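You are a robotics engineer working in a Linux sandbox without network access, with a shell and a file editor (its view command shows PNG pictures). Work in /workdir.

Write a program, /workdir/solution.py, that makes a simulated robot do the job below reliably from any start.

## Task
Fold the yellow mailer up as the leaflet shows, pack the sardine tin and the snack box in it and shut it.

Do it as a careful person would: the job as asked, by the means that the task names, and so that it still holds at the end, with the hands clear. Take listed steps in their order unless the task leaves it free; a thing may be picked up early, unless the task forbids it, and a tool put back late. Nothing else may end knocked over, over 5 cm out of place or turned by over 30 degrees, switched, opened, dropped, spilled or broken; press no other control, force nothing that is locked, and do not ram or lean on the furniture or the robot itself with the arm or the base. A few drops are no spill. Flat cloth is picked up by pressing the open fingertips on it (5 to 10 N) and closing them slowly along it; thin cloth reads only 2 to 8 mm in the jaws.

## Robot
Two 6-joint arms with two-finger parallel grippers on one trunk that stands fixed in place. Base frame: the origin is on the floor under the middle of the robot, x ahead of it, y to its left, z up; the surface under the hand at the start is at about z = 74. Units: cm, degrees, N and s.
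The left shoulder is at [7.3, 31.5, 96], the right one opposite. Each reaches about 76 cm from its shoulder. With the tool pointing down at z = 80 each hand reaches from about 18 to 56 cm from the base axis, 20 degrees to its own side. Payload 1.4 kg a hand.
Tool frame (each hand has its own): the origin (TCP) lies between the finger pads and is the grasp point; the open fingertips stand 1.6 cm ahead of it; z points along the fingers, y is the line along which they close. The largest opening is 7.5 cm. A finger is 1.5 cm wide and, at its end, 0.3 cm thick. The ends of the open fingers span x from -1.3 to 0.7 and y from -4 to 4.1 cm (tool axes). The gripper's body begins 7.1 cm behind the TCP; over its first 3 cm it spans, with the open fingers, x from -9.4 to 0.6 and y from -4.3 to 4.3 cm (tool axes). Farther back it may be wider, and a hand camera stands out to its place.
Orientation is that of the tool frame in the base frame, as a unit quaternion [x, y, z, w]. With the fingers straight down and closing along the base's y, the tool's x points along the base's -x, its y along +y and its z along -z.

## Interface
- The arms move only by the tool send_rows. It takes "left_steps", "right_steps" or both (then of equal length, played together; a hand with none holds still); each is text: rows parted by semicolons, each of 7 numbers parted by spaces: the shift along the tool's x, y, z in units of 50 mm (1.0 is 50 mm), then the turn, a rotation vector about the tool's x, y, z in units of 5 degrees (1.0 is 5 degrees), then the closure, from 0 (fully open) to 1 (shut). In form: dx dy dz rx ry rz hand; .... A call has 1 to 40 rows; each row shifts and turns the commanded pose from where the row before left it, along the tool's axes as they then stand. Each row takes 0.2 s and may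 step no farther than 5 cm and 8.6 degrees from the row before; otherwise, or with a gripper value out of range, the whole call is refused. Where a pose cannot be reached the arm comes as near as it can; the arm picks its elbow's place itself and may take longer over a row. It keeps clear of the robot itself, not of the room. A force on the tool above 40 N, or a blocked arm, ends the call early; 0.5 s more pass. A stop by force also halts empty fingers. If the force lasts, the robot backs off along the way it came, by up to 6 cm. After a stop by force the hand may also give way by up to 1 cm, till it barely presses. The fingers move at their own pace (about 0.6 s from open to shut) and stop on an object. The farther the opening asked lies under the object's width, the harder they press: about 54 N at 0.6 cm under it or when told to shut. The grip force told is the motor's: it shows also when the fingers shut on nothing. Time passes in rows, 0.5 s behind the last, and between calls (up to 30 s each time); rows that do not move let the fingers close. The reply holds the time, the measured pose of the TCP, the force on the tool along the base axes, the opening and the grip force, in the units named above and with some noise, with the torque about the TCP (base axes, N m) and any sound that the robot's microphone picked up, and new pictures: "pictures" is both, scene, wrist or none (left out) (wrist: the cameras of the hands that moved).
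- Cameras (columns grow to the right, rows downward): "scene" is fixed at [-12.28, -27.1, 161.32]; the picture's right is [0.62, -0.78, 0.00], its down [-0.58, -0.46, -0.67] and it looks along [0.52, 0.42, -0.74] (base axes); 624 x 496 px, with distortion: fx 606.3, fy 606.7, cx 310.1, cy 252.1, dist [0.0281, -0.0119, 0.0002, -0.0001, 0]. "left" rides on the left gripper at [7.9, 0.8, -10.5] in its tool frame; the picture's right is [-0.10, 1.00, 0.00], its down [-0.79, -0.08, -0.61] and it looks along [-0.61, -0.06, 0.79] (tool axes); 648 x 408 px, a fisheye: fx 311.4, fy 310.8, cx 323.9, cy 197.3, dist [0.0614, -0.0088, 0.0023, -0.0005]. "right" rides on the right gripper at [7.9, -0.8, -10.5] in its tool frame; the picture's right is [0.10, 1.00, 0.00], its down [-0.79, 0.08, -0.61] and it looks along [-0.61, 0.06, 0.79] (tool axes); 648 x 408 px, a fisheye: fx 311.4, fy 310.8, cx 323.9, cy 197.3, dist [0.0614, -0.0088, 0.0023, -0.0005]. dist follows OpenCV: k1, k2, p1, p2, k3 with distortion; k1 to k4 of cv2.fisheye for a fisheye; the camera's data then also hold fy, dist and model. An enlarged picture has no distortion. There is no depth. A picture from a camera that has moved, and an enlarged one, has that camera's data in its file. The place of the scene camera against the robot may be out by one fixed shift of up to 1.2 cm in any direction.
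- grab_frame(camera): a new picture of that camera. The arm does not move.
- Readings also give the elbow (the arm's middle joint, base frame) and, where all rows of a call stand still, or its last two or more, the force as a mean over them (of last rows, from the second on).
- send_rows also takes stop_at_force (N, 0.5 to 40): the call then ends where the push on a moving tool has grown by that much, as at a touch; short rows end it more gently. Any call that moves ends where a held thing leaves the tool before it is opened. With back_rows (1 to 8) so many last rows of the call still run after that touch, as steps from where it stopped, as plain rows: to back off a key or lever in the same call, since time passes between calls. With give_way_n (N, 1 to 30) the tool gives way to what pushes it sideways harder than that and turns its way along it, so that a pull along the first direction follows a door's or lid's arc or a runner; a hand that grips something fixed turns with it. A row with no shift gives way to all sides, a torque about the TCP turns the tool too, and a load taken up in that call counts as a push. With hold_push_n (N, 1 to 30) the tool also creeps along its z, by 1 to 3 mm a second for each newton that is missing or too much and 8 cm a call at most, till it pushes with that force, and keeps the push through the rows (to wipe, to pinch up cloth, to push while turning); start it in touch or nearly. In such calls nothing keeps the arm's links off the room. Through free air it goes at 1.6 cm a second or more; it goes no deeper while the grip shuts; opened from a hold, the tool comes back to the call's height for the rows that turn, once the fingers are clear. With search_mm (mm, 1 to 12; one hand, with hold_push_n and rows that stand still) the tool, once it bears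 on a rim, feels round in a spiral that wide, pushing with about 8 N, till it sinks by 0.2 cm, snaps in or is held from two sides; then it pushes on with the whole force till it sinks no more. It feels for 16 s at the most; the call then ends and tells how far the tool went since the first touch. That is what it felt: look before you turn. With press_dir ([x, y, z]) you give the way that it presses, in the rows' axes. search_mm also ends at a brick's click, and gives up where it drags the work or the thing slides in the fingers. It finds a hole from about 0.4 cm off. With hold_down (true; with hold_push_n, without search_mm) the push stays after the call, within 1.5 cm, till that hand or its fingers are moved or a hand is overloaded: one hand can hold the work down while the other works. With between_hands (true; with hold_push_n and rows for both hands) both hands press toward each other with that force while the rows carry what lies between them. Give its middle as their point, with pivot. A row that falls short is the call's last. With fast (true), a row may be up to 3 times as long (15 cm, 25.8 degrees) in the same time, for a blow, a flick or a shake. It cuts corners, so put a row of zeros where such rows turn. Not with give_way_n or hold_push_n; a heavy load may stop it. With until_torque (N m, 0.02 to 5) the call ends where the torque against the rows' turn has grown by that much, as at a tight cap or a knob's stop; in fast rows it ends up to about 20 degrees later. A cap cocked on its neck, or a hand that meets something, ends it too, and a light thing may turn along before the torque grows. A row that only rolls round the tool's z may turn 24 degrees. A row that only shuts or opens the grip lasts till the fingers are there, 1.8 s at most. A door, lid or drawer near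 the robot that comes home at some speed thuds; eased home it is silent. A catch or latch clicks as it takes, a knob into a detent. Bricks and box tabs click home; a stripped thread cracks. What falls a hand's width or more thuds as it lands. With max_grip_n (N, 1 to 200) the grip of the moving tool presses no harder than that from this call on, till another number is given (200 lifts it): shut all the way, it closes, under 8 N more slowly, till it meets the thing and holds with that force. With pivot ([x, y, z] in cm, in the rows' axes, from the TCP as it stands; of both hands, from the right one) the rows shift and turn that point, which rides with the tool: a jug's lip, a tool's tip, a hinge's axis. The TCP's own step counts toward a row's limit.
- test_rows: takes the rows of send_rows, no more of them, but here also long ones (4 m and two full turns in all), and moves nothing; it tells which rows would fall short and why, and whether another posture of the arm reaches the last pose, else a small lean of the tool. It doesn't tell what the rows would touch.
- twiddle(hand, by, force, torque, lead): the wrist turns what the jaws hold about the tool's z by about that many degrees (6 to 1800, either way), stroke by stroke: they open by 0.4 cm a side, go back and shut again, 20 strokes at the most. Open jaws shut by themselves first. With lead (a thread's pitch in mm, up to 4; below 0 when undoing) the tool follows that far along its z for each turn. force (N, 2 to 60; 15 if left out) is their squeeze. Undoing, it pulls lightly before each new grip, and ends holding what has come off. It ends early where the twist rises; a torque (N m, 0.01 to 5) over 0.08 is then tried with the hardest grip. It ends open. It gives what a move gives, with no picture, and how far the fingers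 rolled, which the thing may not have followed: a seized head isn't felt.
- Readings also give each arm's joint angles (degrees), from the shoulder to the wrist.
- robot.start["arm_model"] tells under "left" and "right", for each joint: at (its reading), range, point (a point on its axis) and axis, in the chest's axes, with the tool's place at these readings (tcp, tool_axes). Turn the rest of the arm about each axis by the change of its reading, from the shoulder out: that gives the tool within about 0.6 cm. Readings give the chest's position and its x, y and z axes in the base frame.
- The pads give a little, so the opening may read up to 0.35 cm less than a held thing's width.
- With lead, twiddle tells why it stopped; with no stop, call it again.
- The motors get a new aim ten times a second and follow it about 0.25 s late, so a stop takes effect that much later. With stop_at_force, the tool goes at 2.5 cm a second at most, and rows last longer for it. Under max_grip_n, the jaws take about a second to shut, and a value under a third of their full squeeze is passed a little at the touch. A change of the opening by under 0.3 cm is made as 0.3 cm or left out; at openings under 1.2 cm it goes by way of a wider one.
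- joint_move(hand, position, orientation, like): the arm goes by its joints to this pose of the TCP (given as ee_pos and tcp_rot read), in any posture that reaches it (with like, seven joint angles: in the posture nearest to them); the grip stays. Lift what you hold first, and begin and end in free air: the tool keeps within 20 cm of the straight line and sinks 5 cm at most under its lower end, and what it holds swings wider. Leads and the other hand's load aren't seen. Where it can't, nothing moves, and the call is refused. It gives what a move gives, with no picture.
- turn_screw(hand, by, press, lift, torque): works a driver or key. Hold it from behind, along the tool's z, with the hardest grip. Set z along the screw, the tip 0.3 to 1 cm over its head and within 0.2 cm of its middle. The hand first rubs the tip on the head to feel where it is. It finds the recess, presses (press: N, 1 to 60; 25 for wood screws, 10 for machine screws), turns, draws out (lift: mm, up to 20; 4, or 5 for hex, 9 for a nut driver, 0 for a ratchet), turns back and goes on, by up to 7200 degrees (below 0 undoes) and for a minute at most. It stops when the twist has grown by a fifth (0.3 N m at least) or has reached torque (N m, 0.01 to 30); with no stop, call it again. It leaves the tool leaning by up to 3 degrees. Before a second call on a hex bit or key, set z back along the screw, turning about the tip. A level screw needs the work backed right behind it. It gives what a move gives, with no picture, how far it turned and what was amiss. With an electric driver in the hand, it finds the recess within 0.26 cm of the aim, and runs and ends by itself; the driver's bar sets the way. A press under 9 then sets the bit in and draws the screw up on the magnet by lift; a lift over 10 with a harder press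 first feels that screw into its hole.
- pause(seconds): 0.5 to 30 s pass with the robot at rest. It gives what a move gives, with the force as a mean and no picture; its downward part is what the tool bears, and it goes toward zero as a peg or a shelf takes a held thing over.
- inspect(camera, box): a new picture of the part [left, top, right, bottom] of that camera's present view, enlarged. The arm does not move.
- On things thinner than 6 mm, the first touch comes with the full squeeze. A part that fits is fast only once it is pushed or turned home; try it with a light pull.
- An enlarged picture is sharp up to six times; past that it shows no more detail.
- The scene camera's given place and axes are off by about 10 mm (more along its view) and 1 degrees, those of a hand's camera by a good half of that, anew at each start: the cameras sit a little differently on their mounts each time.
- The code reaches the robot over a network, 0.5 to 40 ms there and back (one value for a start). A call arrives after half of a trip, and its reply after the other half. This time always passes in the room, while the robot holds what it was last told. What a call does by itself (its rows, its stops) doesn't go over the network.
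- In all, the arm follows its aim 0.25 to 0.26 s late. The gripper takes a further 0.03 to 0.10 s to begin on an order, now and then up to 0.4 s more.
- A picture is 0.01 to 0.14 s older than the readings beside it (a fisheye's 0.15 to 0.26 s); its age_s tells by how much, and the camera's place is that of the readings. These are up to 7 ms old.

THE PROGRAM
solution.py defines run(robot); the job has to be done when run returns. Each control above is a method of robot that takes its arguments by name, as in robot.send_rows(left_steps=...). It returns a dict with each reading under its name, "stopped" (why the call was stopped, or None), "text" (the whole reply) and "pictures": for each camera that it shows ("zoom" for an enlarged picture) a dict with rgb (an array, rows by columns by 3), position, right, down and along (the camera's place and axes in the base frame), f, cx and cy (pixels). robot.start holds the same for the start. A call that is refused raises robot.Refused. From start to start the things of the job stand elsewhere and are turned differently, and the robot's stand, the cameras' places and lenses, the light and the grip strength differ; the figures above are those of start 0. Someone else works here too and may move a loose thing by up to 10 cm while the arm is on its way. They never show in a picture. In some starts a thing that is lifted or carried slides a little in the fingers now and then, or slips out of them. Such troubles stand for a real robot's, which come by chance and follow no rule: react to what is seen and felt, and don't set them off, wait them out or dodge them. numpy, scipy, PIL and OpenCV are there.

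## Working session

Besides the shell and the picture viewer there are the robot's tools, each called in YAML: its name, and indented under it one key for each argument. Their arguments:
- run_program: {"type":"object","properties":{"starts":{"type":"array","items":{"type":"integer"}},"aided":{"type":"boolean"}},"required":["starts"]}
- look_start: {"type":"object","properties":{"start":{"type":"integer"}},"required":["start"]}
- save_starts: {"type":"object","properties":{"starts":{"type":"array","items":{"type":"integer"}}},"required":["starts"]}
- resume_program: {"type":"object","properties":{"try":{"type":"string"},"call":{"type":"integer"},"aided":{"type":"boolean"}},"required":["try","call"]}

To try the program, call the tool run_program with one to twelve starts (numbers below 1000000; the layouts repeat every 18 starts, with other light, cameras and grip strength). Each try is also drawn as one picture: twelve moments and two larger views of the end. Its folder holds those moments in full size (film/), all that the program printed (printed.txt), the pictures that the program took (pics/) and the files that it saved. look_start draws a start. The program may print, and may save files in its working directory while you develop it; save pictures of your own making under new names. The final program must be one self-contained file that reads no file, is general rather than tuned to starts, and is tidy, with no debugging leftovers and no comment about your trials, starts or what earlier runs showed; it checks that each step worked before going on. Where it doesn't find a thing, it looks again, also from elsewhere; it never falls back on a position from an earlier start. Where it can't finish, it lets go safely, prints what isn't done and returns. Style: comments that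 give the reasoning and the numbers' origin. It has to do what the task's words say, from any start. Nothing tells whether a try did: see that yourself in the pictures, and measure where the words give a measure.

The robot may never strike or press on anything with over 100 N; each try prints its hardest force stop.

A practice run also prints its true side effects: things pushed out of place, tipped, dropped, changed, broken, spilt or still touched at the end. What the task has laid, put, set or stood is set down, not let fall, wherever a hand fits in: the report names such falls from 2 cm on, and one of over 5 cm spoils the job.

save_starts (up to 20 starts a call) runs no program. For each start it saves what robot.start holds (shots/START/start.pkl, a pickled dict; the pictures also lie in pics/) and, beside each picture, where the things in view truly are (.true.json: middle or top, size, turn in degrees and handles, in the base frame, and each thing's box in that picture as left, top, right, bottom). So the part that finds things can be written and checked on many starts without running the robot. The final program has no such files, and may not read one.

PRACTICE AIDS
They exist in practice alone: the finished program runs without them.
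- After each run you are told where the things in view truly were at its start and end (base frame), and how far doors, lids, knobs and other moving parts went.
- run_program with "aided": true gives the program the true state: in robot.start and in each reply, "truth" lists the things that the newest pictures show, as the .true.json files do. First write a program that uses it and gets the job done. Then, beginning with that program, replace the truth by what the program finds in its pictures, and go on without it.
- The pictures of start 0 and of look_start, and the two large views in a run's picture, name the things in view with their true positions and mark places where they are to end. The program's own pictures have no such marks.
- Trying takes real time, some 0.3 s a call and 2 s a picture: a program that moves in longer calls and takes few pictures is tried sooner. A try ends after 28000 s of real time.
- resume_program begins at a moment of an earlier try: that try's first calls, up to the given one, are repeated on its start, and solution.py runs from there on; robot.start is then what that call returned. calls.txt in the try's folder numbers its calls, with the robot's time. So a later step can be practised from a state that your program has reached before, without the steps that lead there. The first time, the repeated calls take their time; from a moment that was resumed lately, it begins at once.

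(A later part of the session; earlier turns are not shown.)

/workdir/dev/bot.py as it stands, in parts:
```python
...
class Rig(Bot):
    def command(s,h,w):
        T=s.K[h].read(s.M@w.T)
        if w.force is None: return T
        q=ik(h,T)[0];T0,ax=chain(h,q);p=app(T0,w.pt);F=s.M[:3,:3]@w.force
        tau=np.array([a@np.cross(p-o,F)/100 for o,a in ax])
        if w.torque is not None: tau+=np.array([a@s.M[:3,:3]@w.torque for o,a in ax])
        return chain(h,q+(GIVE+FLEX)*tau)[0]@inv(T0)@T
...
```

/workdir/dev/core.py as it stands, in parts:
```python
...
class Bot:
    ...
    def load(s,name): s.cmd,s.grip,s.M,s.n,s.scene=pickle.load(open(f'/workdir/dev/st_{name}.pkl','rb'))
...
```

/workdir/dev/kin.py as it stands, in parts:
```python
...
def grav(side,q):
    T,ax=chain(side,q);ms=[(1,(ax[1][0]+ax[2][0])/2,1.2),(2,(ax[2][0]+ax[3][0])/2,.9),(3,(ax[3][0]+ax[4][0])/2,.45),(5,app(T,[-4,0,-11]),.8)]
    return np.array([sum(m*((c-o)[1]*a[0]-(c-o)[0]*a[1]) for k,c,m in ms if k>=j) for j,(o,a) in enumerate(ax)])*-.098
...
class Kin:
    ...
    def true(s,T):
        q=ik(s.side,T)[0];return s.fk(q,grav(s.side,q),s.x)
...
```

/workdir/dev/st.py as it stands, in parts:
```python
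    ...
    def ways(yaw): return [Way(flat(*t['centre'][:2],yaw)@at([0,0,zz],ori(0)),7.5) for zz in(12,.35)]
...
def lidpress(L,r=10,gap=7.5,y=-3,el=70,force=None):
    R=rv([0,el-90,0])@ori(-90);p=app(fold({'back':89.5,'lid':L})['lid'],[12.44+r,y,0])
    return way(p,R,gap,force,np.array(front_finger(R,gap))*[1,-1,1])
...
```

View /tmp/v.png

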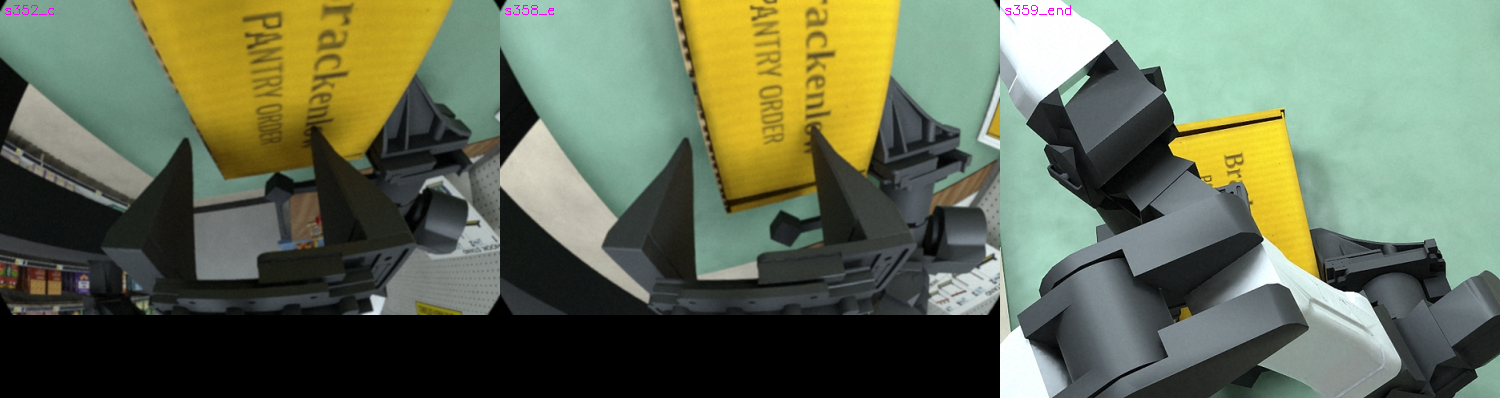

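```bash
cd /workdir
cat dev/kin.py dev/vis.py dev/lib0.py; ls dev | tr '\n' ' '; python3 -c "
import pickle
s=pickle.load(open('shots/15/start.pkl','rb'));print({k:v for k,v in s.items() if k not in('pictures','text','truth')});print({k:v for k,v in s['pictures']['left'].items() if k!='rgb'})"
```

```text
from core import *
from vis import *
SAG=np.array([0,.09,.08,.83,1.5,.7])
def chain(side,q):
    T=pose([6,30 if side=='left' else -30,96]);ax=[]
    for off,a,ang in(([0,0,0],2,q[0]),([2,0,0],1,q[1]),([0,0,26.4],1,q[2]-13.76),([0,0,25.22],1,q[3]+13.76),([0,0,7.4],0,-q[4]),([0,0,0],2,q[5])):
        c,s=np.cos(np.radians(ang)),np.sin(np.radians(ang));S=np.eye(4);i,j=(a+1)%3,(a+2)%3;S[i,i]=S[j,j]=c;S[j,i]=s;S[i,j]=-s;S[:3,3]=off
        T=T@S;ax.append((T[:3,3],T[:3,a]*(-1 if a==0 else 1)))
    return T@pose([4.44,0,16.64]),ax
def grav(side,q):
    T,ax=chain(side,q);ms=[(1,(ax[1][0]+ax[2][0])/2,1.2),(2,(ax[2][0]+ax[3][0])/2,.9),(3,(ax[3][0]+ax[4][0])/2,.45),(5,app(T,[-4,0,-11]),.8)]
    return np.array([sum(m*((c-o)[1]*a[0]-(c-o)[0]*a[1]) for k,c,m in ms if k>=j) for j,(o,a) in enumerate(ax)])*-.098
def tw(x): return pose(x[:3],rv(x[3:]))
def untw(T): return np.r_[T[:3,3],Rot.from_matrix(T[:3,:3]).as_rotvec(degrees=True)]
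PRIOR0=np.r_[np.zeros(6),np.zeros(6),[0,0,0,0,-1.4,0],SAG]
PRIORS=np.r_[[1.5]*6,[.5]*3,[.9]*3,[.5]*3,[.7]*3,[1e-3,.03,.04,.15,.3,.3]]
class Kin:
    def __init__(s,side,X): s.side=side;s.X=X;s.x=PRIOR0.copy();s.B=pose([6,30 if side=='left' else -30,92])
    def fk(s,q,g,x): return s.B@tw(x[12:18])@inv(s.B)@chain(s.side,q+x[:6]+x[18:]*(g-[0,11,6,0,0,0]))[0]
    def true(s,T):
        q=ik(s.side,T)[0];return s.fk(q,grav(s.side,q),s.x)
    def read(s,W):
        T=W
        for i in range(3): T=T@inv(s.true(T))@W
        return T
    def mount(s,x=None): return s.X@tw((s.x if x is None else x)[6:12])
    def cam(s,T): return s.true(T)@s.mount()
def fingertips(pics,X,opening):
    g=np.percentile([p['rgb'][...,1] for p in pics],75,axis=0).astype(np.float32);out=[]
    for sg in(1,-1):
        P=np.array([.65,sg*(opening/2+.1),1.55]);u=project(withpose(pics[0],X),P).round().astype(int)
        w=cv2.resize(g[u[1]-32:u[1]+40,u[0]-34:u[0]+34],None,fx=6,fy=6,interpolation=cv2.INTER_LINEAR)
        lo,hi=np.percentile(w[-40:],15),np.median(w[:60]);n,L=cv2.connectedComponents((w<(lo+hi)/2).astype(np.uint8))
        m=L==np.bincount(L[-1][L[-1]>0]).argmax();y=np.where(m.any(1))[0][0];x=np.where(m[y:y+12])[1].mean()
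        out.append((P,np.array([u[0]-34+(x+.5)/6-.5,u[1]-32+y/6-.5])))
    return out
def calibrate(K,obs,tips,pic,Ms,fixM=False):
    """obs: (hand, read pose, camera pose in the blank frame, set)"""
    H=list(K);pre=[]
    for h,T,C,k in obs: q=ik(h,T)[0];pre.append((q,grav(h,q)))
    def res(z):
        xs={h:z[24*i:24*i+24] for i,h in enumerate(H)};m=z[24*len(H):].reshape(-1,3);r=[]
        MM=[M@flat(*a,0) for M,a in zip(Ms,m)];mt={h:K[h].mount(xs[h]) for h in H}
        for (h,T,C,k),(q,g) in zip(obs,pre):
            d=untw(inv(K[h].fk(q,g,xs[h]))@MM[k]@C@inv(mt[h]));r.append(d/[.06,.06,.06,.15,.15,.15])
        for h in H:
            r.append((xs[h]-PRIOR0)/PRIORS)
            for P,u in tips.get(h,[]): r.append((project(withpose(pic[h],mt[h]),P)-u)/.4)
        r.append(m.ravel()*(1000 if fixM else .1))
        return np.concatenate(r)
    o=least_squares(res,np.r_[np.concatenate([K[h].x for h in H]),np.zeros(3*len(Ms))],loss='soft_l1',f_scale=3,max_nfev=12)
    for i,h in enumerate(H): K[h].x=o.x[24*i:24*i+24]
    return [M@flat(*a,0) for M,a in zip(Ms,o.x[24*len(H):].reshape(-1,3))],o.fun
if __name__=='__main__':
    import sys,glob,time
    np.set_printoptions(suppress=True,linewidth=200,precision=2)
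    for d in sys.argv[1:]:
        D=pickle.load(open(d+'/fit.pkl','rb'));M=np.load(d+'/M.npy');K={};tips={};pic={}
        for h in('left','right'):
            L=[pickle.load(open(f,'rb')) for f in sorted(glob.glob(d+f'/s*_{h[0]}.pkl'))]
            X=inv(L[0][1])@campose(L[0][0]);K[h]=Kin(h,X);tips[h]=fingertips([l[0] for l in L[::2]],X,L[0][2][h+'_opening']);pic[h]=L[0][0]
        obs=[(h,T,inv(M)@C,0) for h,T,C0,C,n,e,_ in D if n>70 and e<.3]
        t=time.time();_,f=calibrate(K,obs,tips,pic,[M],True);r=f[:6*len(obs)].reshape(-1,6);print(time.time()-t,r.std(0))
        for h in K: print(h,K[h].x)
        print(f[6*len(obs):][24:28],f[6*len(obs):][52:56])
        pickle.dump({h:(K[h].X,K[h].x) for h in K},open('/workdir/dev/cal_'+d.split('start')[1]+'.pkl','wb'))
import numpy as np, cv2
from scipy.ndimage import map_coordinates
from scipy.optimize import least_squares
from scipy.spatial.transform import Rotation as Rot
from lib0 import project
HALF=[(-11.31,0),(-11.45,.55),(-11.85,.95),(-12.4,1.1),(-12.4,10.05),(-12.19,10.05),(-11.96,13.25),(-10.6,15.71),(-6.85,15.71),(-6.47,15.35),(-6.47,10.05),
(-6.3,10.9),(-6.3,16.66),(-5.87,16.7),(-5.85,17.3),(-5.55,23.37),(-4.5,23.37),(-2,23.37),(2,23.37),(4.5,23.37),(5.59,23.37),(5.89,17.3),(5.87,16.7),(6.3,16.66),(6.3,10.9),
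(6.47,10.05),(6.47,15.35),(6.85,15.71),(10.66,15.71),(12.04,13.25),(12.25,10.05),(12.44,10.05),(12.44,9.25),(12.7,9.25),(12.9,10.15),(13.29,11.03),(13.99,11.91),(15.04,12.86),(16.49,13.85),(17.8,14.59),(21.88,14.59),(23.74,9.28),(24.45,9.26),(24.45,8.76),(28.0,8.75),(28.75,8.57),(29.49,8.09),(29.93,7.4),(30.12,6.65),(30.12,0)]
def samples(half=HALF,d=0.6):
    P=[];N=[];I=[]
    for i,(a,b) in enumerate(zip(half,half[1:])):
        a=np.array(a);b=np.array(b);L=np.linalg.norm(b-a)
        if L<0.55: continue
        n=np.array([-(b-a)[1],(b-a)[0]])/L
        for t in np.linspace(0,1,max(1,int(L/d))+2)[1:-1]:
            p=a+t*(b-a)
            if 6<abs(p[0])<6.6 and 10<p[1]<15.9: continue
            if p[1]>23.4 and 1.8<abs(p[0])<4.7: continue
            for s in(1,-1): P.append([p[0],s*p[1],.3]);N.append([n[0],s*n[1],0]);I.append(i)
    return np.array(P),np.array(N),np.array(I)
def campose(p):
    T=np.eye(4);T[:3,:3]=Rot.from_matrix(np.array([p['right'],p['down'],p['along']]).T).as_matrix();T[:3,3]=p['position'];return T
def withpose(p,T): return dict(p,position=T[:3,3],right=T[:3,0],down=T[:3,1],along=T[:3,2])
def twist(x):
    T=np.eye(4);T[:3,:3]=Rot.from_rotvec(x[3:]).as_matrix();T[:3,3]=x[:3];return T
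def edges(pic,C,P,N,reach):
    p=withpose(pic,C);rgb=pic['rgb'].astype(np.float32);Y=cv2.GaussianBlur(rgb[...,0]-rgb[...,2],(0,0),0.7)
    u=project(p,P);n=project(p,P+0.05*N)-u;tg=project(p,P+0.05*np.cross(N,[0,0,1]))-u
    m=np.c_[-tg[:,1],tg[:,0]];m*=np.sign((m*n).sum(1))[:,None];n=m/np.linalg.norm(m,axis=1)[:,None]
    s=np.arange(-reach-4,reach+4.01,.5);q=u[:,None]+s[None,:,None]*n[:,None]
    v=map_coordinates(Y,[q[...,1],q[...,0]],order=1,cval=np.nan);G=map_coordinates(rgb[...,1],[q[...,1],q[...,0]],order=1,cval=0)
    g=np.nan_to_num(v[:,6:-10]-v[:,10:-6],nan=-1);g=g*(G[:,16:]>0.42*G[:,:-16])*(v[:,:-16]>50)*(v[:,16:]<0.3*v[:,:-16])
    k=np.clip(g.argmax(1),1,g.shape[1]-2);i=np.arange(len(P));a,b,c=g[i,k-1],g[i,k],g[i,k+1]
    ok=(b>22)&(a>0)&(c>0)&(b>=a)&(b>=c)&((P-C[:3,3])@C[:3,2]>0)
    t=s[8:-8][k]+0.25*(a-c)/np.where(ok,a-2*b+c-1e-6,1)
    return u+t[:,None]*n,n,ok
def fitcam(pic,C,reaches=(30,15,6,3),S=samples()):
    P,N,_=S
    for reach in reaches:
        e,n,ok=edges(pic,C,P,N,reach)
        f=lambda x:np.r_[((project(withpose(pic,C@twist(x)),P[ok])-e[ok])*n[ok]).sum(1),x*[.3,.3,.3,5,5,5]]
        o=least_squares(f,np.zeros(6),loss='cauchy',f_scale=max(.5,reach/6));C=C@twist(o.x)
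    r=o.fun[:-6]
    return C,int(ok.sum()),float(np.median(np.abs(r))),(e,n,ok,r)
import numpy as np, cv2
def project(pic, P):
    P=np.asarray(P,float); d=P-pic['position']
    x,y,z=d@np.asarray(pic['right']),d@np.asarray(pic['down']),d@np.asarray(pic['along'])
    k=pic.get('dist'); fy=pic.get('fy',pic['f'])
    if pic.get('model')=='fisheye':
        r=np.hypot(x,y)+1e-9; t=np.arctan2(r,z); t2=t*t
        s=t*(1+t2*(k[0]+t2*(k[1]+t2*(k[2]+t2*k[3]))))/r
        a,b=x*s,y*s
    else:
        a,b=x/z,y/z
        if k is not None:
            r2=a*a+b*b; s=1+r2*(k[0]+r2*(k[1]+r2*k[4]))
            a,b=a*s+2*k[2]*a*b+k[3]*(r2+2*a*a),b*s+k[2]*(r2+2*b*b)+2*k[3]*a*b
    return np.stack([pic['f']*a+pic['cx'],fy*b+pic['cy']],-1)
__pycache__ bot.py box.py cal_1.pkl cal_15.pkl calib1.py calib2.py core.py exp.py fitk.py kin.py l.sh last.sh lib0.py mont.py p1.py p2.py p3.py p4.py p5.py p6.py p7.py p8.py p9.py st.py st_a.pkl st_b.pkl st_c.pkl st_d.pkl st_e.pkl st_f.pkl st_f2.pkl st_f3.pkl st_g.pkl st_h.pkl st_i.pkl st_j.pkl st_j2.pkl st_k.pkl st_l.pkl st_m.pkl st_n.pkl st_o.pkl st_p.pkl top.py true_pose.npy vis.py {'stopped': None, 'time': 0.0, 'left_ee_pos': [32.47, 53.12, 95.13], 'left_tcp_rot': [0.0, 1.0, 0.007, 0.001], 'left_force': [0.5, -0.8, -1.1], 'left_moment': [0.0, -0.03, 0.0], 'left_opening': 7.5, 'left_grasp_force': 0.0, 'left_joint angles': [-36.5, 24.9, 0.0, 80.6, 73.9, 90.5, -36.5], 'left_elbow': [16.49, 37.8, 119.87], 'right_ee_pos': [26.36, -45.8, 101.02], 'right_tcp_rot': [0.0, 1.0, -0.006, 0.001], 'right_force': [0.6, 0.1, -0.1], 'right_moment': [-0.01, 0.03, -0.03], 'right_opening': 7.5, 'right_grasp_force': 0.2, 'right_joint angles': [-32.3, 4.5, 0.0, 93.0, 82.0, 90.5, -32.3], 'right_elbow': [9.5, -32.21, 122.31], 'chest position': [0.0, -0.01, 95.99], 'chest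 axes': [[1.0, 0.0004, 0.0], [-0.0004, 1.0, 0.0], [0.0, 0.0, 1.0]], 'arm_model': {'left': {'at': [-36.55, 24.95, 0.0, 80.55, 73.94, 90.53, -36.53], 'range': [[-148.0, 173.0], [-88.0, 118.0], [0.0, 0.0], [2.0, 175.0], [-88.0, 88.0], [2.0, 178.0], [-118.0, 118.0]], 'point': [[6.0, 30.0, -4.09], [7.61, 31.19, 0.0], [7.61, 31.19, 0.0], [16.55, 37.82, 23.94], [36.81, 52.83, 23.17], [40.04, 55.23, 15.81], [36.87, 52.93, 12.24]], 'axis': [[0.0, 0.0, -1.0], [-0.5955, 0.8034, 0.0], [0.0, 0.0, 0.0], [-0.5955, 0.8034, 0.0], [-0.5955, 0.8034, 0.0], [0.8033, 0.5954, 0.0098], [-0.0023, -0.0133, 0.9999]], 'slides': [False, False, False, False, False, False, False], 'tcp': [32.51, 53.1, -0.87], 'tool_axes': [[-1.0, -0.0003, -0.0024], [-0.0003, 0.9999, 0.0133], [0.0023, 0.0133, -0.9999]]}, 'right': {'at': [-32.27, 4.53, 0.0, 93.0, 82.0, 90.53, -32.28], 'range': [[-148.0, 173.0], [-88.0, 118.0], [0.0, 0.0], [2.0, 175.0], [-88.0, 88.0], [2.0, 178.0], [-118.0, 118.0]], 'point': [[6.0, -30.0, -4.09], [7.69, -31.07, 0.0], [7.69, -31.07, 0.0], [9.46, -32.18, 26.32], [30.66, -45.57, 29.06], [34.05, -47.71, 21.69], [30.72, -45.65, 18.13]], 'axis': [[0.0, 0.0, 1.0], [0.5339, 0.8455, 0.0], [0.0, 0.0, 0.0], [0.5339, 0.8455, 0.0], [0.5339, 0.8455, 0.0], [-0.8455, 0.5339, -0.0083], [0.0021, -0.0122, -0.9999]], 'slides': [False, False, False, False, False, False, False], 'tcp': [26.34, -45.81, 5.02], 'tool_axes': [[-1.0, -0.0002, -0.0021], [-0.0002, 0.9999, -0.0122], [0.0021, -0.0122, -0.9999]]}}}
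{'position': array([ 24.55,  53.73, 105.59]), 'right': array([0.0968, 0.9952, 0.0146]), 'down': array([ 0.7861, -0.0855,  0.6121]), 'along': array([ 0.6104, -0.0478, -0.7907]), 'f': 311.4, 'cx': 323.9, 'cy': 197.3, 'fy': 310.8, 'dist': array([ 0.0614, -0.0088,  0.0023, -0.0005]), 'model': 'fisheye', 'age_s': 0.234}
```

```bash
cd /workdir; cat > /tmp/t.py <<'E'
import pickle,numpy as np,json
np.set_printoptions(suppress=True,linewidth=200,precision=2)
P=np.load('dev/true_pose.npy')
for i in range(18):
    s=pickle.load(open(f'shots/{i}/start.pkl','rb'));p=s['pictures']['scene']
    T={t['name']:t for t in json.load(open(f'shots/{i}/pics/000_scene.true.json'))} if False else None
    print(i,s['chest position'],np.round(s['chest axes'][0],3),s['left_ee_pos'],s['right_ee_pos'],p['position'].round(),p['along'].round(2),round(p['f']),p['rgb'].shape[:2],round(s['pictures']['left']['f']),s['pictures']['left']['rgb'].shape[:2])
E
python3 /tmp/t.py; ls shots/0 shots/0/pics; cat dev/top.py; cat dev/mont.py; dev/mont.py /tmp/v.png 6 330 $(for i in $(seq 0 17); do ls shots/$i/pics/*scene.png; done)
```

```text
0 [0.01, -0.0, 96.0] [1. 0. 0.] [25.68, 59.08, 95.34] [29.85, -40.48, 94.69] [-12. -27. 161.] [ 0.52  0.42 -0.74] 606 (496, 624) 311 (408, 648)
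1 [-0.01, 0.02, 96.01] [1. 0. 0.] [28.24, 43.28, 100.56] [23.88, -49.34, 101.75] [ 50.  76. 140.] [ 0.03 -0.83 -0.56] 664 (496, 624) 311 (408, 648)
2 [0.0, -0.01, 96.01] [1. 0. 0.] [27.89, 43.6, 97.23] [23.97, -48.58, 98.11] [ 19.   3. 180.] [ 0.16 -0.08 -0.98] 491 (496, 624) 311 (408, 648)
3 [-0.0, -0.01, 96.0] [1. 0. 0.] [34.71, 50.02, 95.17] [24.58, -48.08, 99.62] [  3.  50. 162.] [ 0.35 -0.5  -0.8 ] 532 (496, 624) 311 (408, 648)
4 [-0.01, -0.02, 95.99] [1. 0. 0.] [27.98, 44.28, 95.0] [30.15, -55.48, 95.24] [ 15. -59. 165.] [ 0.22  0.47 -0.85] 453 (496, 624) 311 (408, 648)
5 [-0.02, -0.0, 96.01] [1. 0. 0.] [30.09, 39.05, 94.95] [29.69, -26.02, 98.69] [ -4.  35. 168.] [ 0.46 -0.5  -0.73] 664 (496, 624) 311 (408, 648)
6 [-0.0, -0.0, 95.99] [1. 0. 0.] [30.61, 13.28, 101.17] [33.71, -51.04, 95.11] [  9.  84. 171.] [ 0.29 -0.65 -0.7 ] 664 (496, 624) 311 (408, 648)
7 [-0.01, 0.01, 96.0] [1. 0. 0.] [28.09, 44.18, 97.07] [24.31, -48.49, 98.46] [ 18. -59. 160.] [ 0.31  0.53 -0.79] 426 (496, 624) 311 (408, 648)
8 [-0.0, 0.01, 96.0] [1. 0. 0.] [28.68, 56.63, 95.29] [28.58, -42.81, 100.93] [  9. -51. 158.] [ 0.31  0.54 -0.78] 500 (496, 624) 311 (408, 648)
9 [0.01, -0.01, 96.0] [1. 0. 0.] [32.83, 21.86, 98.88] [32.45, -7.79, 95.03] [ 11.  67. 135.] [ 0.38 -0.67 -0.64] 648 (496, 624) 311 (408, 648)
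10 [0.0, 0.01, 96.01] [1. 0. 0.] [30.63, 54.43, 95.32] [27.65, -44.8, 97.4] [  8. -44. 166.] [ 0.32  0.56 -0.77] 664 (496, 624) 311 (408, 648)
11 [-0.01, 0.01, 96.0] [1. 0. 0.] [25.52, 58.88, 95.65] [27.07, -2.84, 95.67] [-28. 182. 221.] [ 0.31 -0.75 -0.58] 664 (496, 624) 311 (408, 648)
12 [0.01, 0.0, 96.01] [1. 0. 0.] [29.88, 14.94, 99.53] [25.57, -46.62, 100.81] [  7.  72. 173.] [ 0.26 -0.62 -0.74] 664 (496, 624) 311 (408, 648)
13 [-0.01, -0.0, 95.99] [1. 0. 0.] [35.06, 17.77, 95.15] [31.58, -10.7, 95.17] [ 23. 106. 151.] [ 0.2  -0.8  -0.57] 664 (496, 624) 311 (408, 648)
14 [0.0, 0.01, 96.0] [1. 0. 0.] [27.31, -0.92, 95.23] [32.97, -32.5, 95.17] [   6. -115.  151.] [ 0.29  0.8  -0.53] 664 (496, 624) 311 (408, 648)
15 [0.0, -0.01, 95.99] [1. 0. 0.] [32.47, 53.12, 95.13] [26.36, -45.8, 101.02] [ 34. -54. 168.] [ 0.15  0.57 -0.81] 576 (496, 624) 311 (408, 648)
16 [-0.0, 0.0, 96.0] [1. 0. 0.] [29.0, 56.49, 95.22] [35.69, -47.99, 95.01] [  1. -37. 169.] [ 0.43  0.46 -0.77] 647 (496, 624) 311 (408, 648)
17 [-0.01, 0.0, 96.0] [1. 0. 0.] [36.08, 15.69, 95.12] [31.35, -54.25, 95.12] [ 23.  70. 140.] [ 0.21 -0.67 -0.72] 586 (496, 624) 311 (408, 648)
shots/0:
pics
start.pkl

shots/0/pics:
000_left.json
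000_left.png
000_left.true.json
000_right.json
000_right.png
000_right.true.json
000_scene.json
000_scene.png
000_scene.true.json
import pickle,numpy as np,cv2,json
from lib0 import project
T=[]
for n in range(18):
    s=pickle.load(open(f'/workdir/shots/{n}/start.pkl','rb'));p=s['pictures']['scene']
    k=2.6;xs=np.arange(90,5,-1/k);ys=np.arange(62,-62,-1/k)
    P=np.stack([*np.meshgrid(xs,ys,indexing='ij'),np.full((len(xs),len(ys)),74.)],-1);u=project(p,P).astype(np.float32)
    im=cv2.remap(p['rgb'],u[...,0],u[...,1],cv2.INTER_LINEAR)[:,:,::-1].copy()
    for x in(20,40,60,80): cv2.line(im,(0,int((90-x)*k)),(im.shape[1],int((90-x)*k)),(255,255,255),1)
    for y in(-40,-20,0,20,40): cv2.line(im,(int((62-y)*k),0),(int((62-y)*k),im.shape[0]),(255,255,255),1)
    cv2.putText(im,str(n),(3,20),0,.7,(255,0,255),2);T.append(im)
T+=[T[0]*0]*2
cv2.imwrite('/tmp/v.png',np.vstack([np.hstack(T[i:i+5]) for i in range(0,20,5)]))
#!/usr/bin/env python3
import sys,cv2,numpy as np,os
# mont.py out cols width files...
out,cols,w=sys.argv[1],int(sys.argv[2]),int(sys.argv[3])
ims=[]
for f in sys.argv[4:]:
    im=cv2.imread(f); s=w/im.shape[1]
    im=cv2.resize(im,None,fx=s,fy=s,interpolation=cv2.INTER_AREA if s<1 else cv2.INTER_CUBIC)
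    cv2.putText(im,os.path.basename(f)[:-4],(4,14),0,0.45,(255,0,255),1)
    ims.append(im)
rows=[]
for i in range(0,len(ims),cols):
    r=ims[i:i+cols]; h=max(x.shape[0] for x in r)
    row=np.zeros((h,w*cols,3),np.uint8)
    for j,x in enumerate(r): row[:x.shape[0],j*w:j*w+min(w,x.shape[1])]=x[:,:w]
    rows.append(row)
cv2.imwrite(out,np.vstack(rows))
```

View /tmp/v.png

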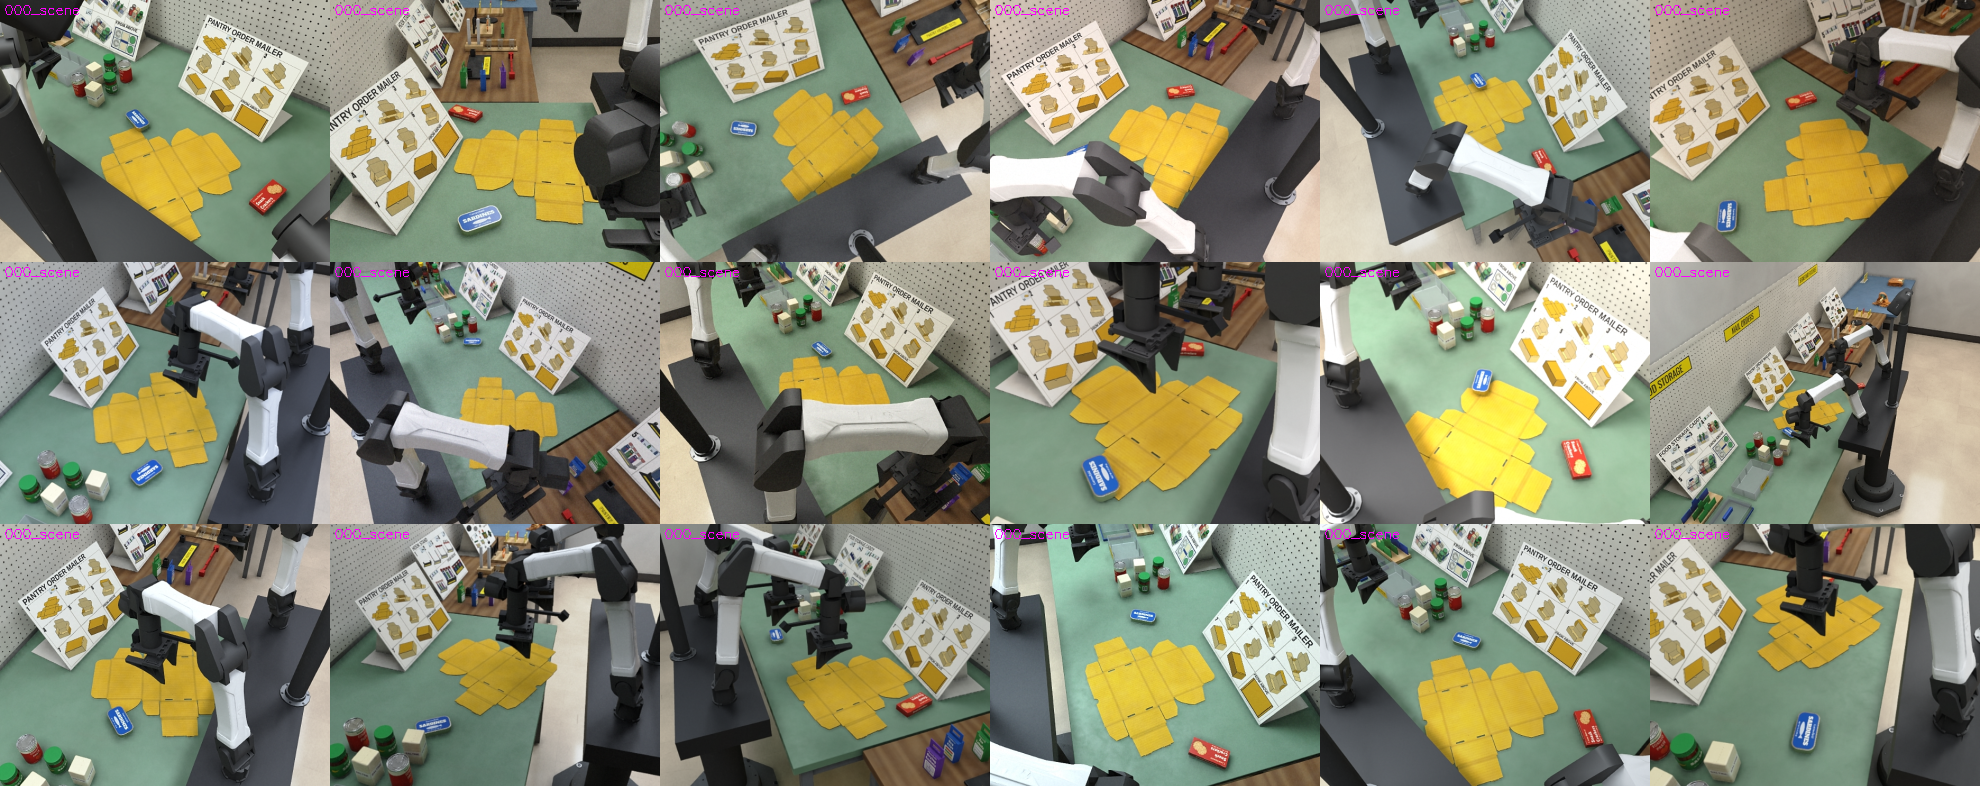

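```bash
cd /workdir; cat > /tmp/t.py <<'E'
import pickle,numpy as np,json,glob
P=np.load('dev/true_pose.npy')
for i in range(18):
    T={}
    for f in glob.glob(f'shots/{i}/pics/*.true.json'):
        d=json.load(open(f));d=d if isinstance(d,list) else d.get('things',d)
        for t in d: T[t['name']]=t
    g=lambda n:(np.round(T[n]['centre'][:2]).astype(int).tolist(),round(T[n]['yaw'])) if n in T else None
    print(i,P[i,:2].round(),round(np.degrees(P[i,2])),'leaf',g('leaflet'),'tin',g('sardine tin'),'snack',g('snack box'))
print(T.get('leaflet'))
E
python3 /tmp/t.py; cd dev; python3 top.py
```

```text
0 [29. 13.] -27 leaf None tin ([47, 33], -108) snack ([46, -20], -10)
1 [33. -6.] -6 leaf None tin ([55, 18], -156) snack ([63, -32], -28)
2 [28. -6.] 15 leaf None tin ([54, 22], 56) snack ([46, -26], 81)
3 [29. -4.] 11 leaf None tin ([59, 22], 63) snack ([47, -27], 46)
4 [34. -0.] 2 leaf None tin ([46, 15], -86) snack ([53, -36], -92)
5 [ 33. -17.] -37 leaf None tin ([49, 14], 140) snack ([71, -37], 70)
6 [42.  3.] 36 leaf None tin ([40, 32], 64) snack ([53, -31], 51)
7 [ 41. -11.] -32 leaf None tin ([57, 38], -31) snack ([43, -30], 29)
8 [35.  9.] -22 leaf None tin ([52, 30], -83) snack ([56, -21], -22)
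9 [36. 10.] -12 leaf None tin ([41, 32], -33) snack ([48, -23], -152)
10 [30.  2.] 30 leaf None tin ([47, 24], 48) snack ([56, -14], -112)
11 [45. 16.] -46 leaf None tin ([50, 38], -22) snack ([25, -26], 37)
12 [34. -1.] 23 leaf None tin ([44, 23], 142) snack ([55, -25], 114)
13 [43.  5.] -25 leaf None tin ([60, 37], -148) snack ([45, -27], 133)
14 [ 42. -25.] 9 leaf None tin ([33, 20], -96) snack ([64, -42], -166)
15 [41.  0.] 9 leaf None tin ([54, 32], -29) snack ([60, -28], 142)
16 [32.  8.] -26 leaf None tin ([53, 30], -66) snack ([56, -22], 56)
17 [42. -6.] -33 leaf None tin ([36, 34], 97) snack ([49, -30], -89)
None
```

View /tmp/v.png

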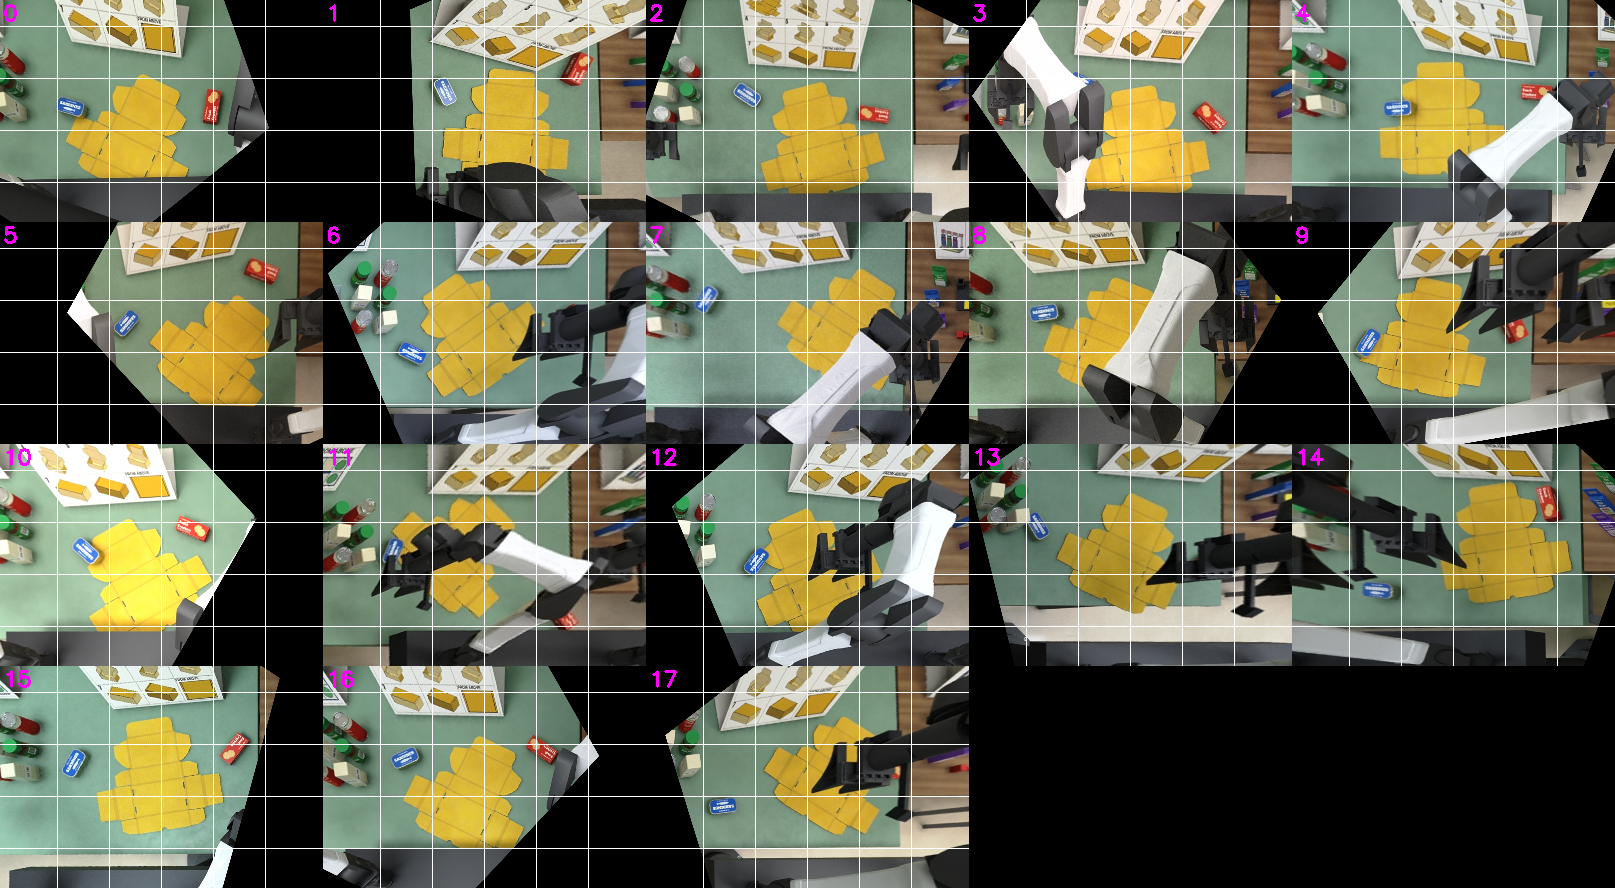

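```bash
mkdir -p /workdir/src; cd /workdir/src
cat > p1_base.py <<'E'
import cv2
import numpy as np
from scipy.ndimage import map_coordinates
from scipy.optimize import least_squares
from scipy.spatial.transform import Rotation

TABLE = 74.0


class Trouble(Exception):
    """A step did not turn out as it should."""


# ---------------------------------------------------------------- poses (cm, degrees)

def sind(a):
    return np.sin(np.radians(a))


def cosd(a):
    return np.cos(np.radians(a))


def rot(x=0.0, y=0.0, z=0.0):
    return cv2.Rodrigues(np.radians([x, y, z]))[0]


def rotvec(R):
    return Rotation.from_matrix(R[:3, :3]).as_rotvec(degrees=True)


def pose(p=(0, 0, 0), R=np.eye(3)):
    T = np.eye(4)
    T[:3, :3], T[:3, 3] = R, p
    return T


def inv(T):
    return pose(-T[:3, :3].T @ T[:3, 3], T[:3, :3].T)


def apply(T, points):
    return np.asarray(points, float) @ T[:3, :3].T + T[:3, 3]


def twist(x):
    return pose(x[:3], rot(*x[3:]))


def flat(x, y, heading, z=TABLE):
    return pose([x, y, z], rot(z=heading))


def heading(T):
    return np.degrees(np.arctan2(T[1, 0], T[0, 0]))


def about(point, R):
    """The turn R about an axis through the point."""
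    return pose(point, R) @ pose(-np.asarray(point, float))


def length(v):
    return np.linalg.norm(v, axis=-1)


# ---------------------------------------------------------------- the arms

TIP = np.array([0.1, 0, 1.6])           # middle of the fingers' ends, in the tool frame
DOWN = np.diag([-1.0, 1, -1])           # fingers straight down, closing along y
MIRROR = np.diag([1.0, -1, 1, 1])

# Links as robot.start["arm_model"] shows them: yaw, shoulder, elbow, wrist pitch, wrist side, roll.
UPPER_ARM, FOREARM, WRIST, ELBOW_KINK = 26.4, 25.22, 7.4, 13.76
HAND = np.array([4.44, 0, 16.64])
# A joint's motor yields to a load (80 N m/rad in the arm, 10 in the wrist), in degrees per N m.
GIVE = np.degrees(1 / np.array([80, 80, 80, 10, 10, 10.0]))
# What the readings don't show, as expected value and spread: six joint offsets, the camera's
# seat, the arm's seat on the chest, and each joint's flex behind its motor in degrees per N m.
FIT_MEAN = np.r_[np.zeros(16), -1.4, 0, 0, 0.09, 0.08, 0.83, 1.5, 0.7]
FIT_SPREAD = np.r_[[1.5] * 6, [0.5] * 3, [0.9] * 3, [0.5] * 3, [0.7] * 3, 1e-3, 0.03, 0.04, 0.15, 0.3, 0.3]
# The joints' friction: so many degrees a joint stops short of its command.
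FRICTION = np.zeros(6)


def chain(sign, q):
    """Tool pose, and each joint's point and axis, at the joint angles q."""
    T, points, axes = pose([6, 30 * sign, 96]), [], []
    for offset, k, angle in (((0, 0, 0), 2, q[0]), ((2, 0, 0), 1, q[1]), ((0, 0, UPPER_ARM), 1, q[2] - ELBOW_KINK),
                             ((0, 0, FOREARM), 1, q[3] + ELBOW_KINK), ((0, 0, WRIST), 0, -q[4]), ((0, 0, 0), 2, q[5])):
        link, i, j = pose(offset), (k + 1) % 3, (k + 2) % 3
        link[i, i] = link[j, j] = cosd(angle)
        link[j, i] = sind(angle)
        link[i, j] = -link[j, i]
        T = T @ link
        points.append(T[:3, 3])
        axes.append(T[:3, k] * (-1 if k == 0 else 1))
    return T @ pose(HAND), np.array(points), np.array(axes)


def joints(sign, T):
    """Joint angles (elbow up) for a tool pose, and the degrees left to the nearest limit."""
    x, z = T[:3, 0], T[:3, 2]
    wrist = apply(T, -HAND) - [6, 30 * sign, 96]
    yaw = np.arctan2(wrist[1], wrist[0])
    ahead, aside = np.array([np.cos(yaw), np.sin(yaw), 0]), np.array([-np.sin(yaw), np.cos(yaw), 0])
    pitch = np.arctan2(z @ ahead, z[2]) % (2 * np.pi)
    r, h = wrist @ ahead - 2 - WRIST * np.sin(pitch), wrist[2] - WRIST * np.cos(pitch)
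    span = np.hypot(r, h)
    elbow = np.arccos(np.clip((span ** 2 - UPPER_ARM ** 2 - FOREARM ** 2) / (2 * UPPER_ARM * FOREARM), -1, 1))
    shoulder = np.arctan2(r, h) - np.arctan2(FOREARM * np.sin(elbow), UPPER_ARM + FOREARM * np.cos(elbow))
    x0 = ahead * np.cos(pitch) - [0, 0, np.sin(pitch)]
    q = np.degrees([yaw, shoulder, elbow, pitch - shoulder - elbow, np.arcsin(np.clip(z @ aside, -1, 1)),
                    np.arctan2(x @ np.cross(z, x0), x @ x0)]) + [0, 0, ELBOW_KINK, -ELBOW_KINK, 0, 0]
    return q, min(88 - abs(q[3]), 88 - abs(q[4]), 118 - abs(q[5]), 175 - q[2], 118 - q[1], 88 + q[1],
                  (UPPER_ARM + FOREARM - span) * 10)


def weight_torques(T, points, axes):
    """The arm's own weight at each joint (N m), less its usual value, which the offsets take up."""
    centres = np.r_[(points[1:4] + points[2:5]) / 2, [apply(T, [-4, 0, -11])]]
    carried = np.array([1.2, 0.9, 0.45, 0.8]) * (np.array([1, 2, 3, 5]) >= np.arange(6)[:, None])   # kg
    lever = carried @ centres - carried.sum(1)[:, None] * points
    return 0.098 * (lever[:, 0] * axes[:, 1] - lever[:, 1] * axes[:, 0]) - [0, 11, 6, 0, 0, 0]


class Way:
    """A pose of the tool, with the jaws' gap and the force that the tool is to exert at its point pt."""

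    def __init__(self, T, gap=None, force=(0, 0, 0), pt=TIP, torque=(0, 0, 0)):
        self.T, self.gap = T, gap
        self.force, self.pt, self.torque = (np.array(v, float) for v in (force, pt, torque))

    @property
    def point(self):
        return apply(self.T, self.pt)

    def but(self, **changes):
        return Way(**{**vars(self), **changes})

    def moved(self, frame):
        return Way(frame @ self.T, self.gap, frame[:3, :3] @ self.force, self.pt, frame[:3, :3] @ self.torque)

    def mirrored(self):
        m = np.array([1, -1, 1])
        return Way(MIRROR @ self.T @ MIRROR, self.gap, m * self.force, m * self.pt, -m * self.torque)

    def toward(self, goal, t):
        """Part way to the goal: its point goes straight while the tool turns evenly."""
        R = self.T[:3, :3] @ rot(*t * rotvec(inv(self.T) @ goal.T))
        mix = [a + t * (b - a) for a, b in ((apply(self.T, goal.pt), goal.point), (self.force, goal.force),
                                            (self.torque, goal.torque), (self.gap, goal.gap), (self.pt, goal.pt))]
        return Way(pose(mix[0] - R @ goal.pt, R), mix[3], mix[1], mix[4], mix[2])


def way(point, R, gap=None, force=(0, 0, 0), pt=TIP):
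    """The tool turned by R with its point pt at the given point."""
    return Way(pose(np.asarray(point, float) - R @ np.asarray(pt, float), R), gap, force, pt)


class Arm:
    """What is known of one arm. Poses are true ones, except 'read' and 'command'."""

    def __init__(self, name, reply):
        self.name, self.sign = name, 1 if name == "left" else -1
        self.fit = FIT_MEAN.copy()
        self.update(reply)
        self.mount = inv(self.read) @ camera_pose(reply["pictures"][name])
        self.rest_here(self.opening)

    def update(self, reply):
        self.read = pose(reply[self.name + "_ee_pos"], Rotation.from_quat(reply[self.name + "_tcp_rot"]).as_matrix())
        self.opening = reply[self.name + "_opening"]
        self.q = joints(self.sign, self.read)[0]

    def rest_here(self, gap):
        self.command, self.lead, self.trim = self.read, np.zeros(6), np.zeros(6)
        self.aim = Way(self.true(), gap)
        self.aim_q = self.q

    def seat(self, fit):
        root = np.array([6, 30 * self.sign, 92])
        return pose(root) @ twist(fit[12:18]) @ pose(-root)

    def model(self, q, torques, fit):
        return self.seat(fit) @ chain(self.sign, q + fit[:6] + fit[18:] * torques)[0]

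    def true(self):
        """Where the tool is. The wrist's lag behind its command tells the load that bends it further."""
        lag = joints(self.sign, self.command)[0] - self.q - FRICTION * self.lead
        load = lag / GIVE * [0, 0, 0, 1, 1, 1]
        return self.model(self.q, weight_torques(*chain(self.sign, self.q)) - load, self.fit)

    def camera(self):
        return self.true() @ self.mount @ twist(self.fit[6:12])

    def margin(self, w):
        return joints(self.sign, inv(self.seat(self.fit)) @ w.T)[1]

    def readings_for(self, w):
        """The joints' readings when the tool is at w and exerts its force, and the load on each joint."""
        q = joints(self.sign, inv(self.seat(self.fit)) @ w.T)[0]
        T, points, axes = chain(self.sign, q)
        load = (axes * (np.cross(apply(T, w.pt) - points, w.force) / 100 + w.torque)).sum(1)
        return q - self.fit[:6] - self.fit[18:] * (weight_torques(T, points, axes) - load), load

    def rows_to(self, w):
        """Rows that take the tool to w. The command leads by the load's give and by the friction."""
        q, load = self.readings_for(w)
        self.lead = np.clip(self.lead + (q - self.aim_q) / 0.3, -1, 1)
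        goal = chain(self.sign, q + GIVE * load + FRICTION * self.lead + self.trim)[0]
        if joints(self.sign, goal)[1] < 0.5:
            raise Trouble(f"the {self.name} arm can't reach there")
        step = inv(self.command) @ goal
        self.command, self.aim, self.aim_q = goal, w, q
        return step


class Rig:
    """Both arms, moved together along lists of ways."""

    def __init__(self, robot):
        self.robot, self.reply = robot, robot.start
        self.left, self.right = self.arms = [Arm(name, robot.start) for name in ("left", "right")]

    def call(self, control, **arguments):
        reply = getattr(self.robot, control)(**arguments)
        if "left_ee_pos" in reply:
            self.reply = reply
            for arm in self.arms:
                arm.update(reply)
        return reply

    def move(self, plan, step=3.0, turn=6.0, still=0, **options):
        """plan: {arm: way or ways}, played together, at most step cm and turn degrees a row."""
        plan = {arm: ways if isinstance(ways, list) else [ways] for arm, ways in plan.items()}
        before = {arm: dict(vars(arm)) for arm in plan}
        rows = {arm: [] for arm in plan}
        try:
            for i in range(max(map(len, plan.values()))):
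                self.add_leg({arm: ways[min(i, len(ways) - 1)] for arm, ways in plan.items()}, step, turn, rows)
        except Trouble:
            for arm in plan:
                vars(arm).update(before[arm])
            raise
        for arm in plan:
            rows[arm] += [self.row(np.eye(4), arm.aim.gap)] * still
        heard = ""
        for first in range(0, len(rows[arm]), 40):
            reply = self.call("send_rows", **{arm.name + "_steps": ";".join(text[first:first + 40])
                                              for arm, text in rows.items()}, **options)
            heard += reply["text"]
            if reply["stopped"] or "out of reach" in reply["text"]:
                for arm in plan:
                    arm.rest_here(arm.aim.gap)
                raise Trouble(reply["stopped"] or "an arm could not go on")
        return heard

    def add_leg(self, goals, step, turn, rows):
        starts = {arm: arm.aim for arm in goals}
        goals = {arm: w if w.gap is not None else w.but(gap=arm.aim.gap) for arm, w in goals.items()}
        count = max(max(length(w.point - apply(starts[arm].T, w.pt)) / step,
                        length(rotvec(inv(starts[arm].T) @ w.T)) / turn) for arm, w in goals.items())
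        count = max(1, int(np.ceil(count - 1e-6)))
        for k in range(1, count + 1):
            steps = {arm: arm.rows_to(starts[arm].toward(w, k / count)) for arm, w in goals.items()}
            # A change of the lead may make a row too long (5 cm, 8.6 degrees): it is split.
            parts = 1 + int(max(max(length(D[:3, 3]) / 4.9, length(rotvec(D)) / 8.5) for D in steps.values()))
            for arm, D in steps.items():
                R = rot(*rotvec(D) / parts)
                rows[arm] += [self.row(pose(np.linalg.matrix_power(R.T, n) @ D[:3, 3] / parts, R), arm.aim.gap)
                              for n in range(parts)]

    @staticmethod
    def row(step, gap):
        return " ".join(f"{v:.6f}" for v in (*step[:3, 3] / 5, *rotvec(step) / 5, np.clip(1 - gap / 7.5, 0, 1)))


def camera_pose(picture):
    axes = np.array([picture["right"], picture["down"], picture["along"]]).T
    return pose(picture["position"], Rotation.from_matrix(axes).as_matrix())
E
cat > ../dev/build.sh <<'E'
#!/bin/bash
cat /workdir/src/p*.py > /workdir/dev/sol.py
E
chmod +x ../dev/build.sh; ../dev/build.sh; cd ../dev; cat ../solution.py; cat > /tmp/t.py <<'E'
import sys;sys.path.insert(0,'/workdir/dev')
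import sol,kin,core,numpy as np,time
q=np.array([-40,30,90,30,10,40.])
print(np.abs(sol.chain(1,q)[0]-kin.chain('left',q)[0]).max(),sol.joints(1,sol.chain(1,q)[0]),sol.weight_torques(*sol.chain(1,q)),kin.grav('left',q)-[0,11,6,0,0,0])
E
python3 /tmp/t.py; cat > exp.py <<'E'
from sol import *
import pickle
def run(robot):
    f=open('log.txt','w');r=Rig(robot);D=[];rng=np.random.default_rng(1)
    np.set_printoptions(suppress=True,precision=2,linewidth=200)
    def rec(a,tag):
        qc=joints(a.sign,a.command)[0];D.append((a.name,tag,qc,a.q,a.lead.copy(),weight_torques(*chain(a.sign,a.q))));print(a.name,tag,qc.round(),(qc-a.q),a.lead.round(1),file=f,flush=True)
    r.move({a:way([30,45*a.sign,98],DOWN,7.5) for a in r.arms})
    for a in r.arms:
        rec(a,'start')
        T=a.command;r.call('joint_move',hand=a.name,position=list(T[:3,3]),orientation=list(Rotation.from_matrix(T[:3,:3]).as_quat()));rec(a,'jm')
    print(r.reply['time'],file=f)
    for i in range(26):
        if i%3==0: base=[rng.uniform([33,18,88],[42,26,94]),rng.uniform([-35,-25,-70],[-5,0,-20])]
        k=1 if i%3==0 else .25
        p=base[0]+rng.normal(size=3)*3*k;v=base[1]+rng.normal(size=3)*8*k
        w=way(p,rot(v[0],v[1])@rot(z=v[2])@DOWN)
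        r.move({r.left:w,r.right:w.mirrored()},step=3 if i%2 else 1,turn=6 if i%2 else 3)
        for a in r.arms: rec(a,f'm{i%2}')
        if i%4==0:
            r.move({a:a.aim for a in r.arms},still=5)
            for a in r.arms: rec(a,'wait')
    pickle.dump(D,open('fr.pkl','wb'))
E
```

```text
import sys,importlib,traceback
sys.path.insert(0,'/workdir/dev')
def run(robot):
    import exp; importlib.reload(exp)
    try: exp.run(robot)
    except Exception: open('log.txt','a').write(traceback.format_exc()[-900:])
0.0 (array([-40.,  30.,  90.,  30.,  10.,  40.]), np.float64(58.0)) [ 0.         -2.84401562 -1.40141562  0.56458385 -0.08540724 -0.01506076] [-0.         -2.84401562 -1.40141562  0.56458385 -0.08540724 -0.01506076]
```

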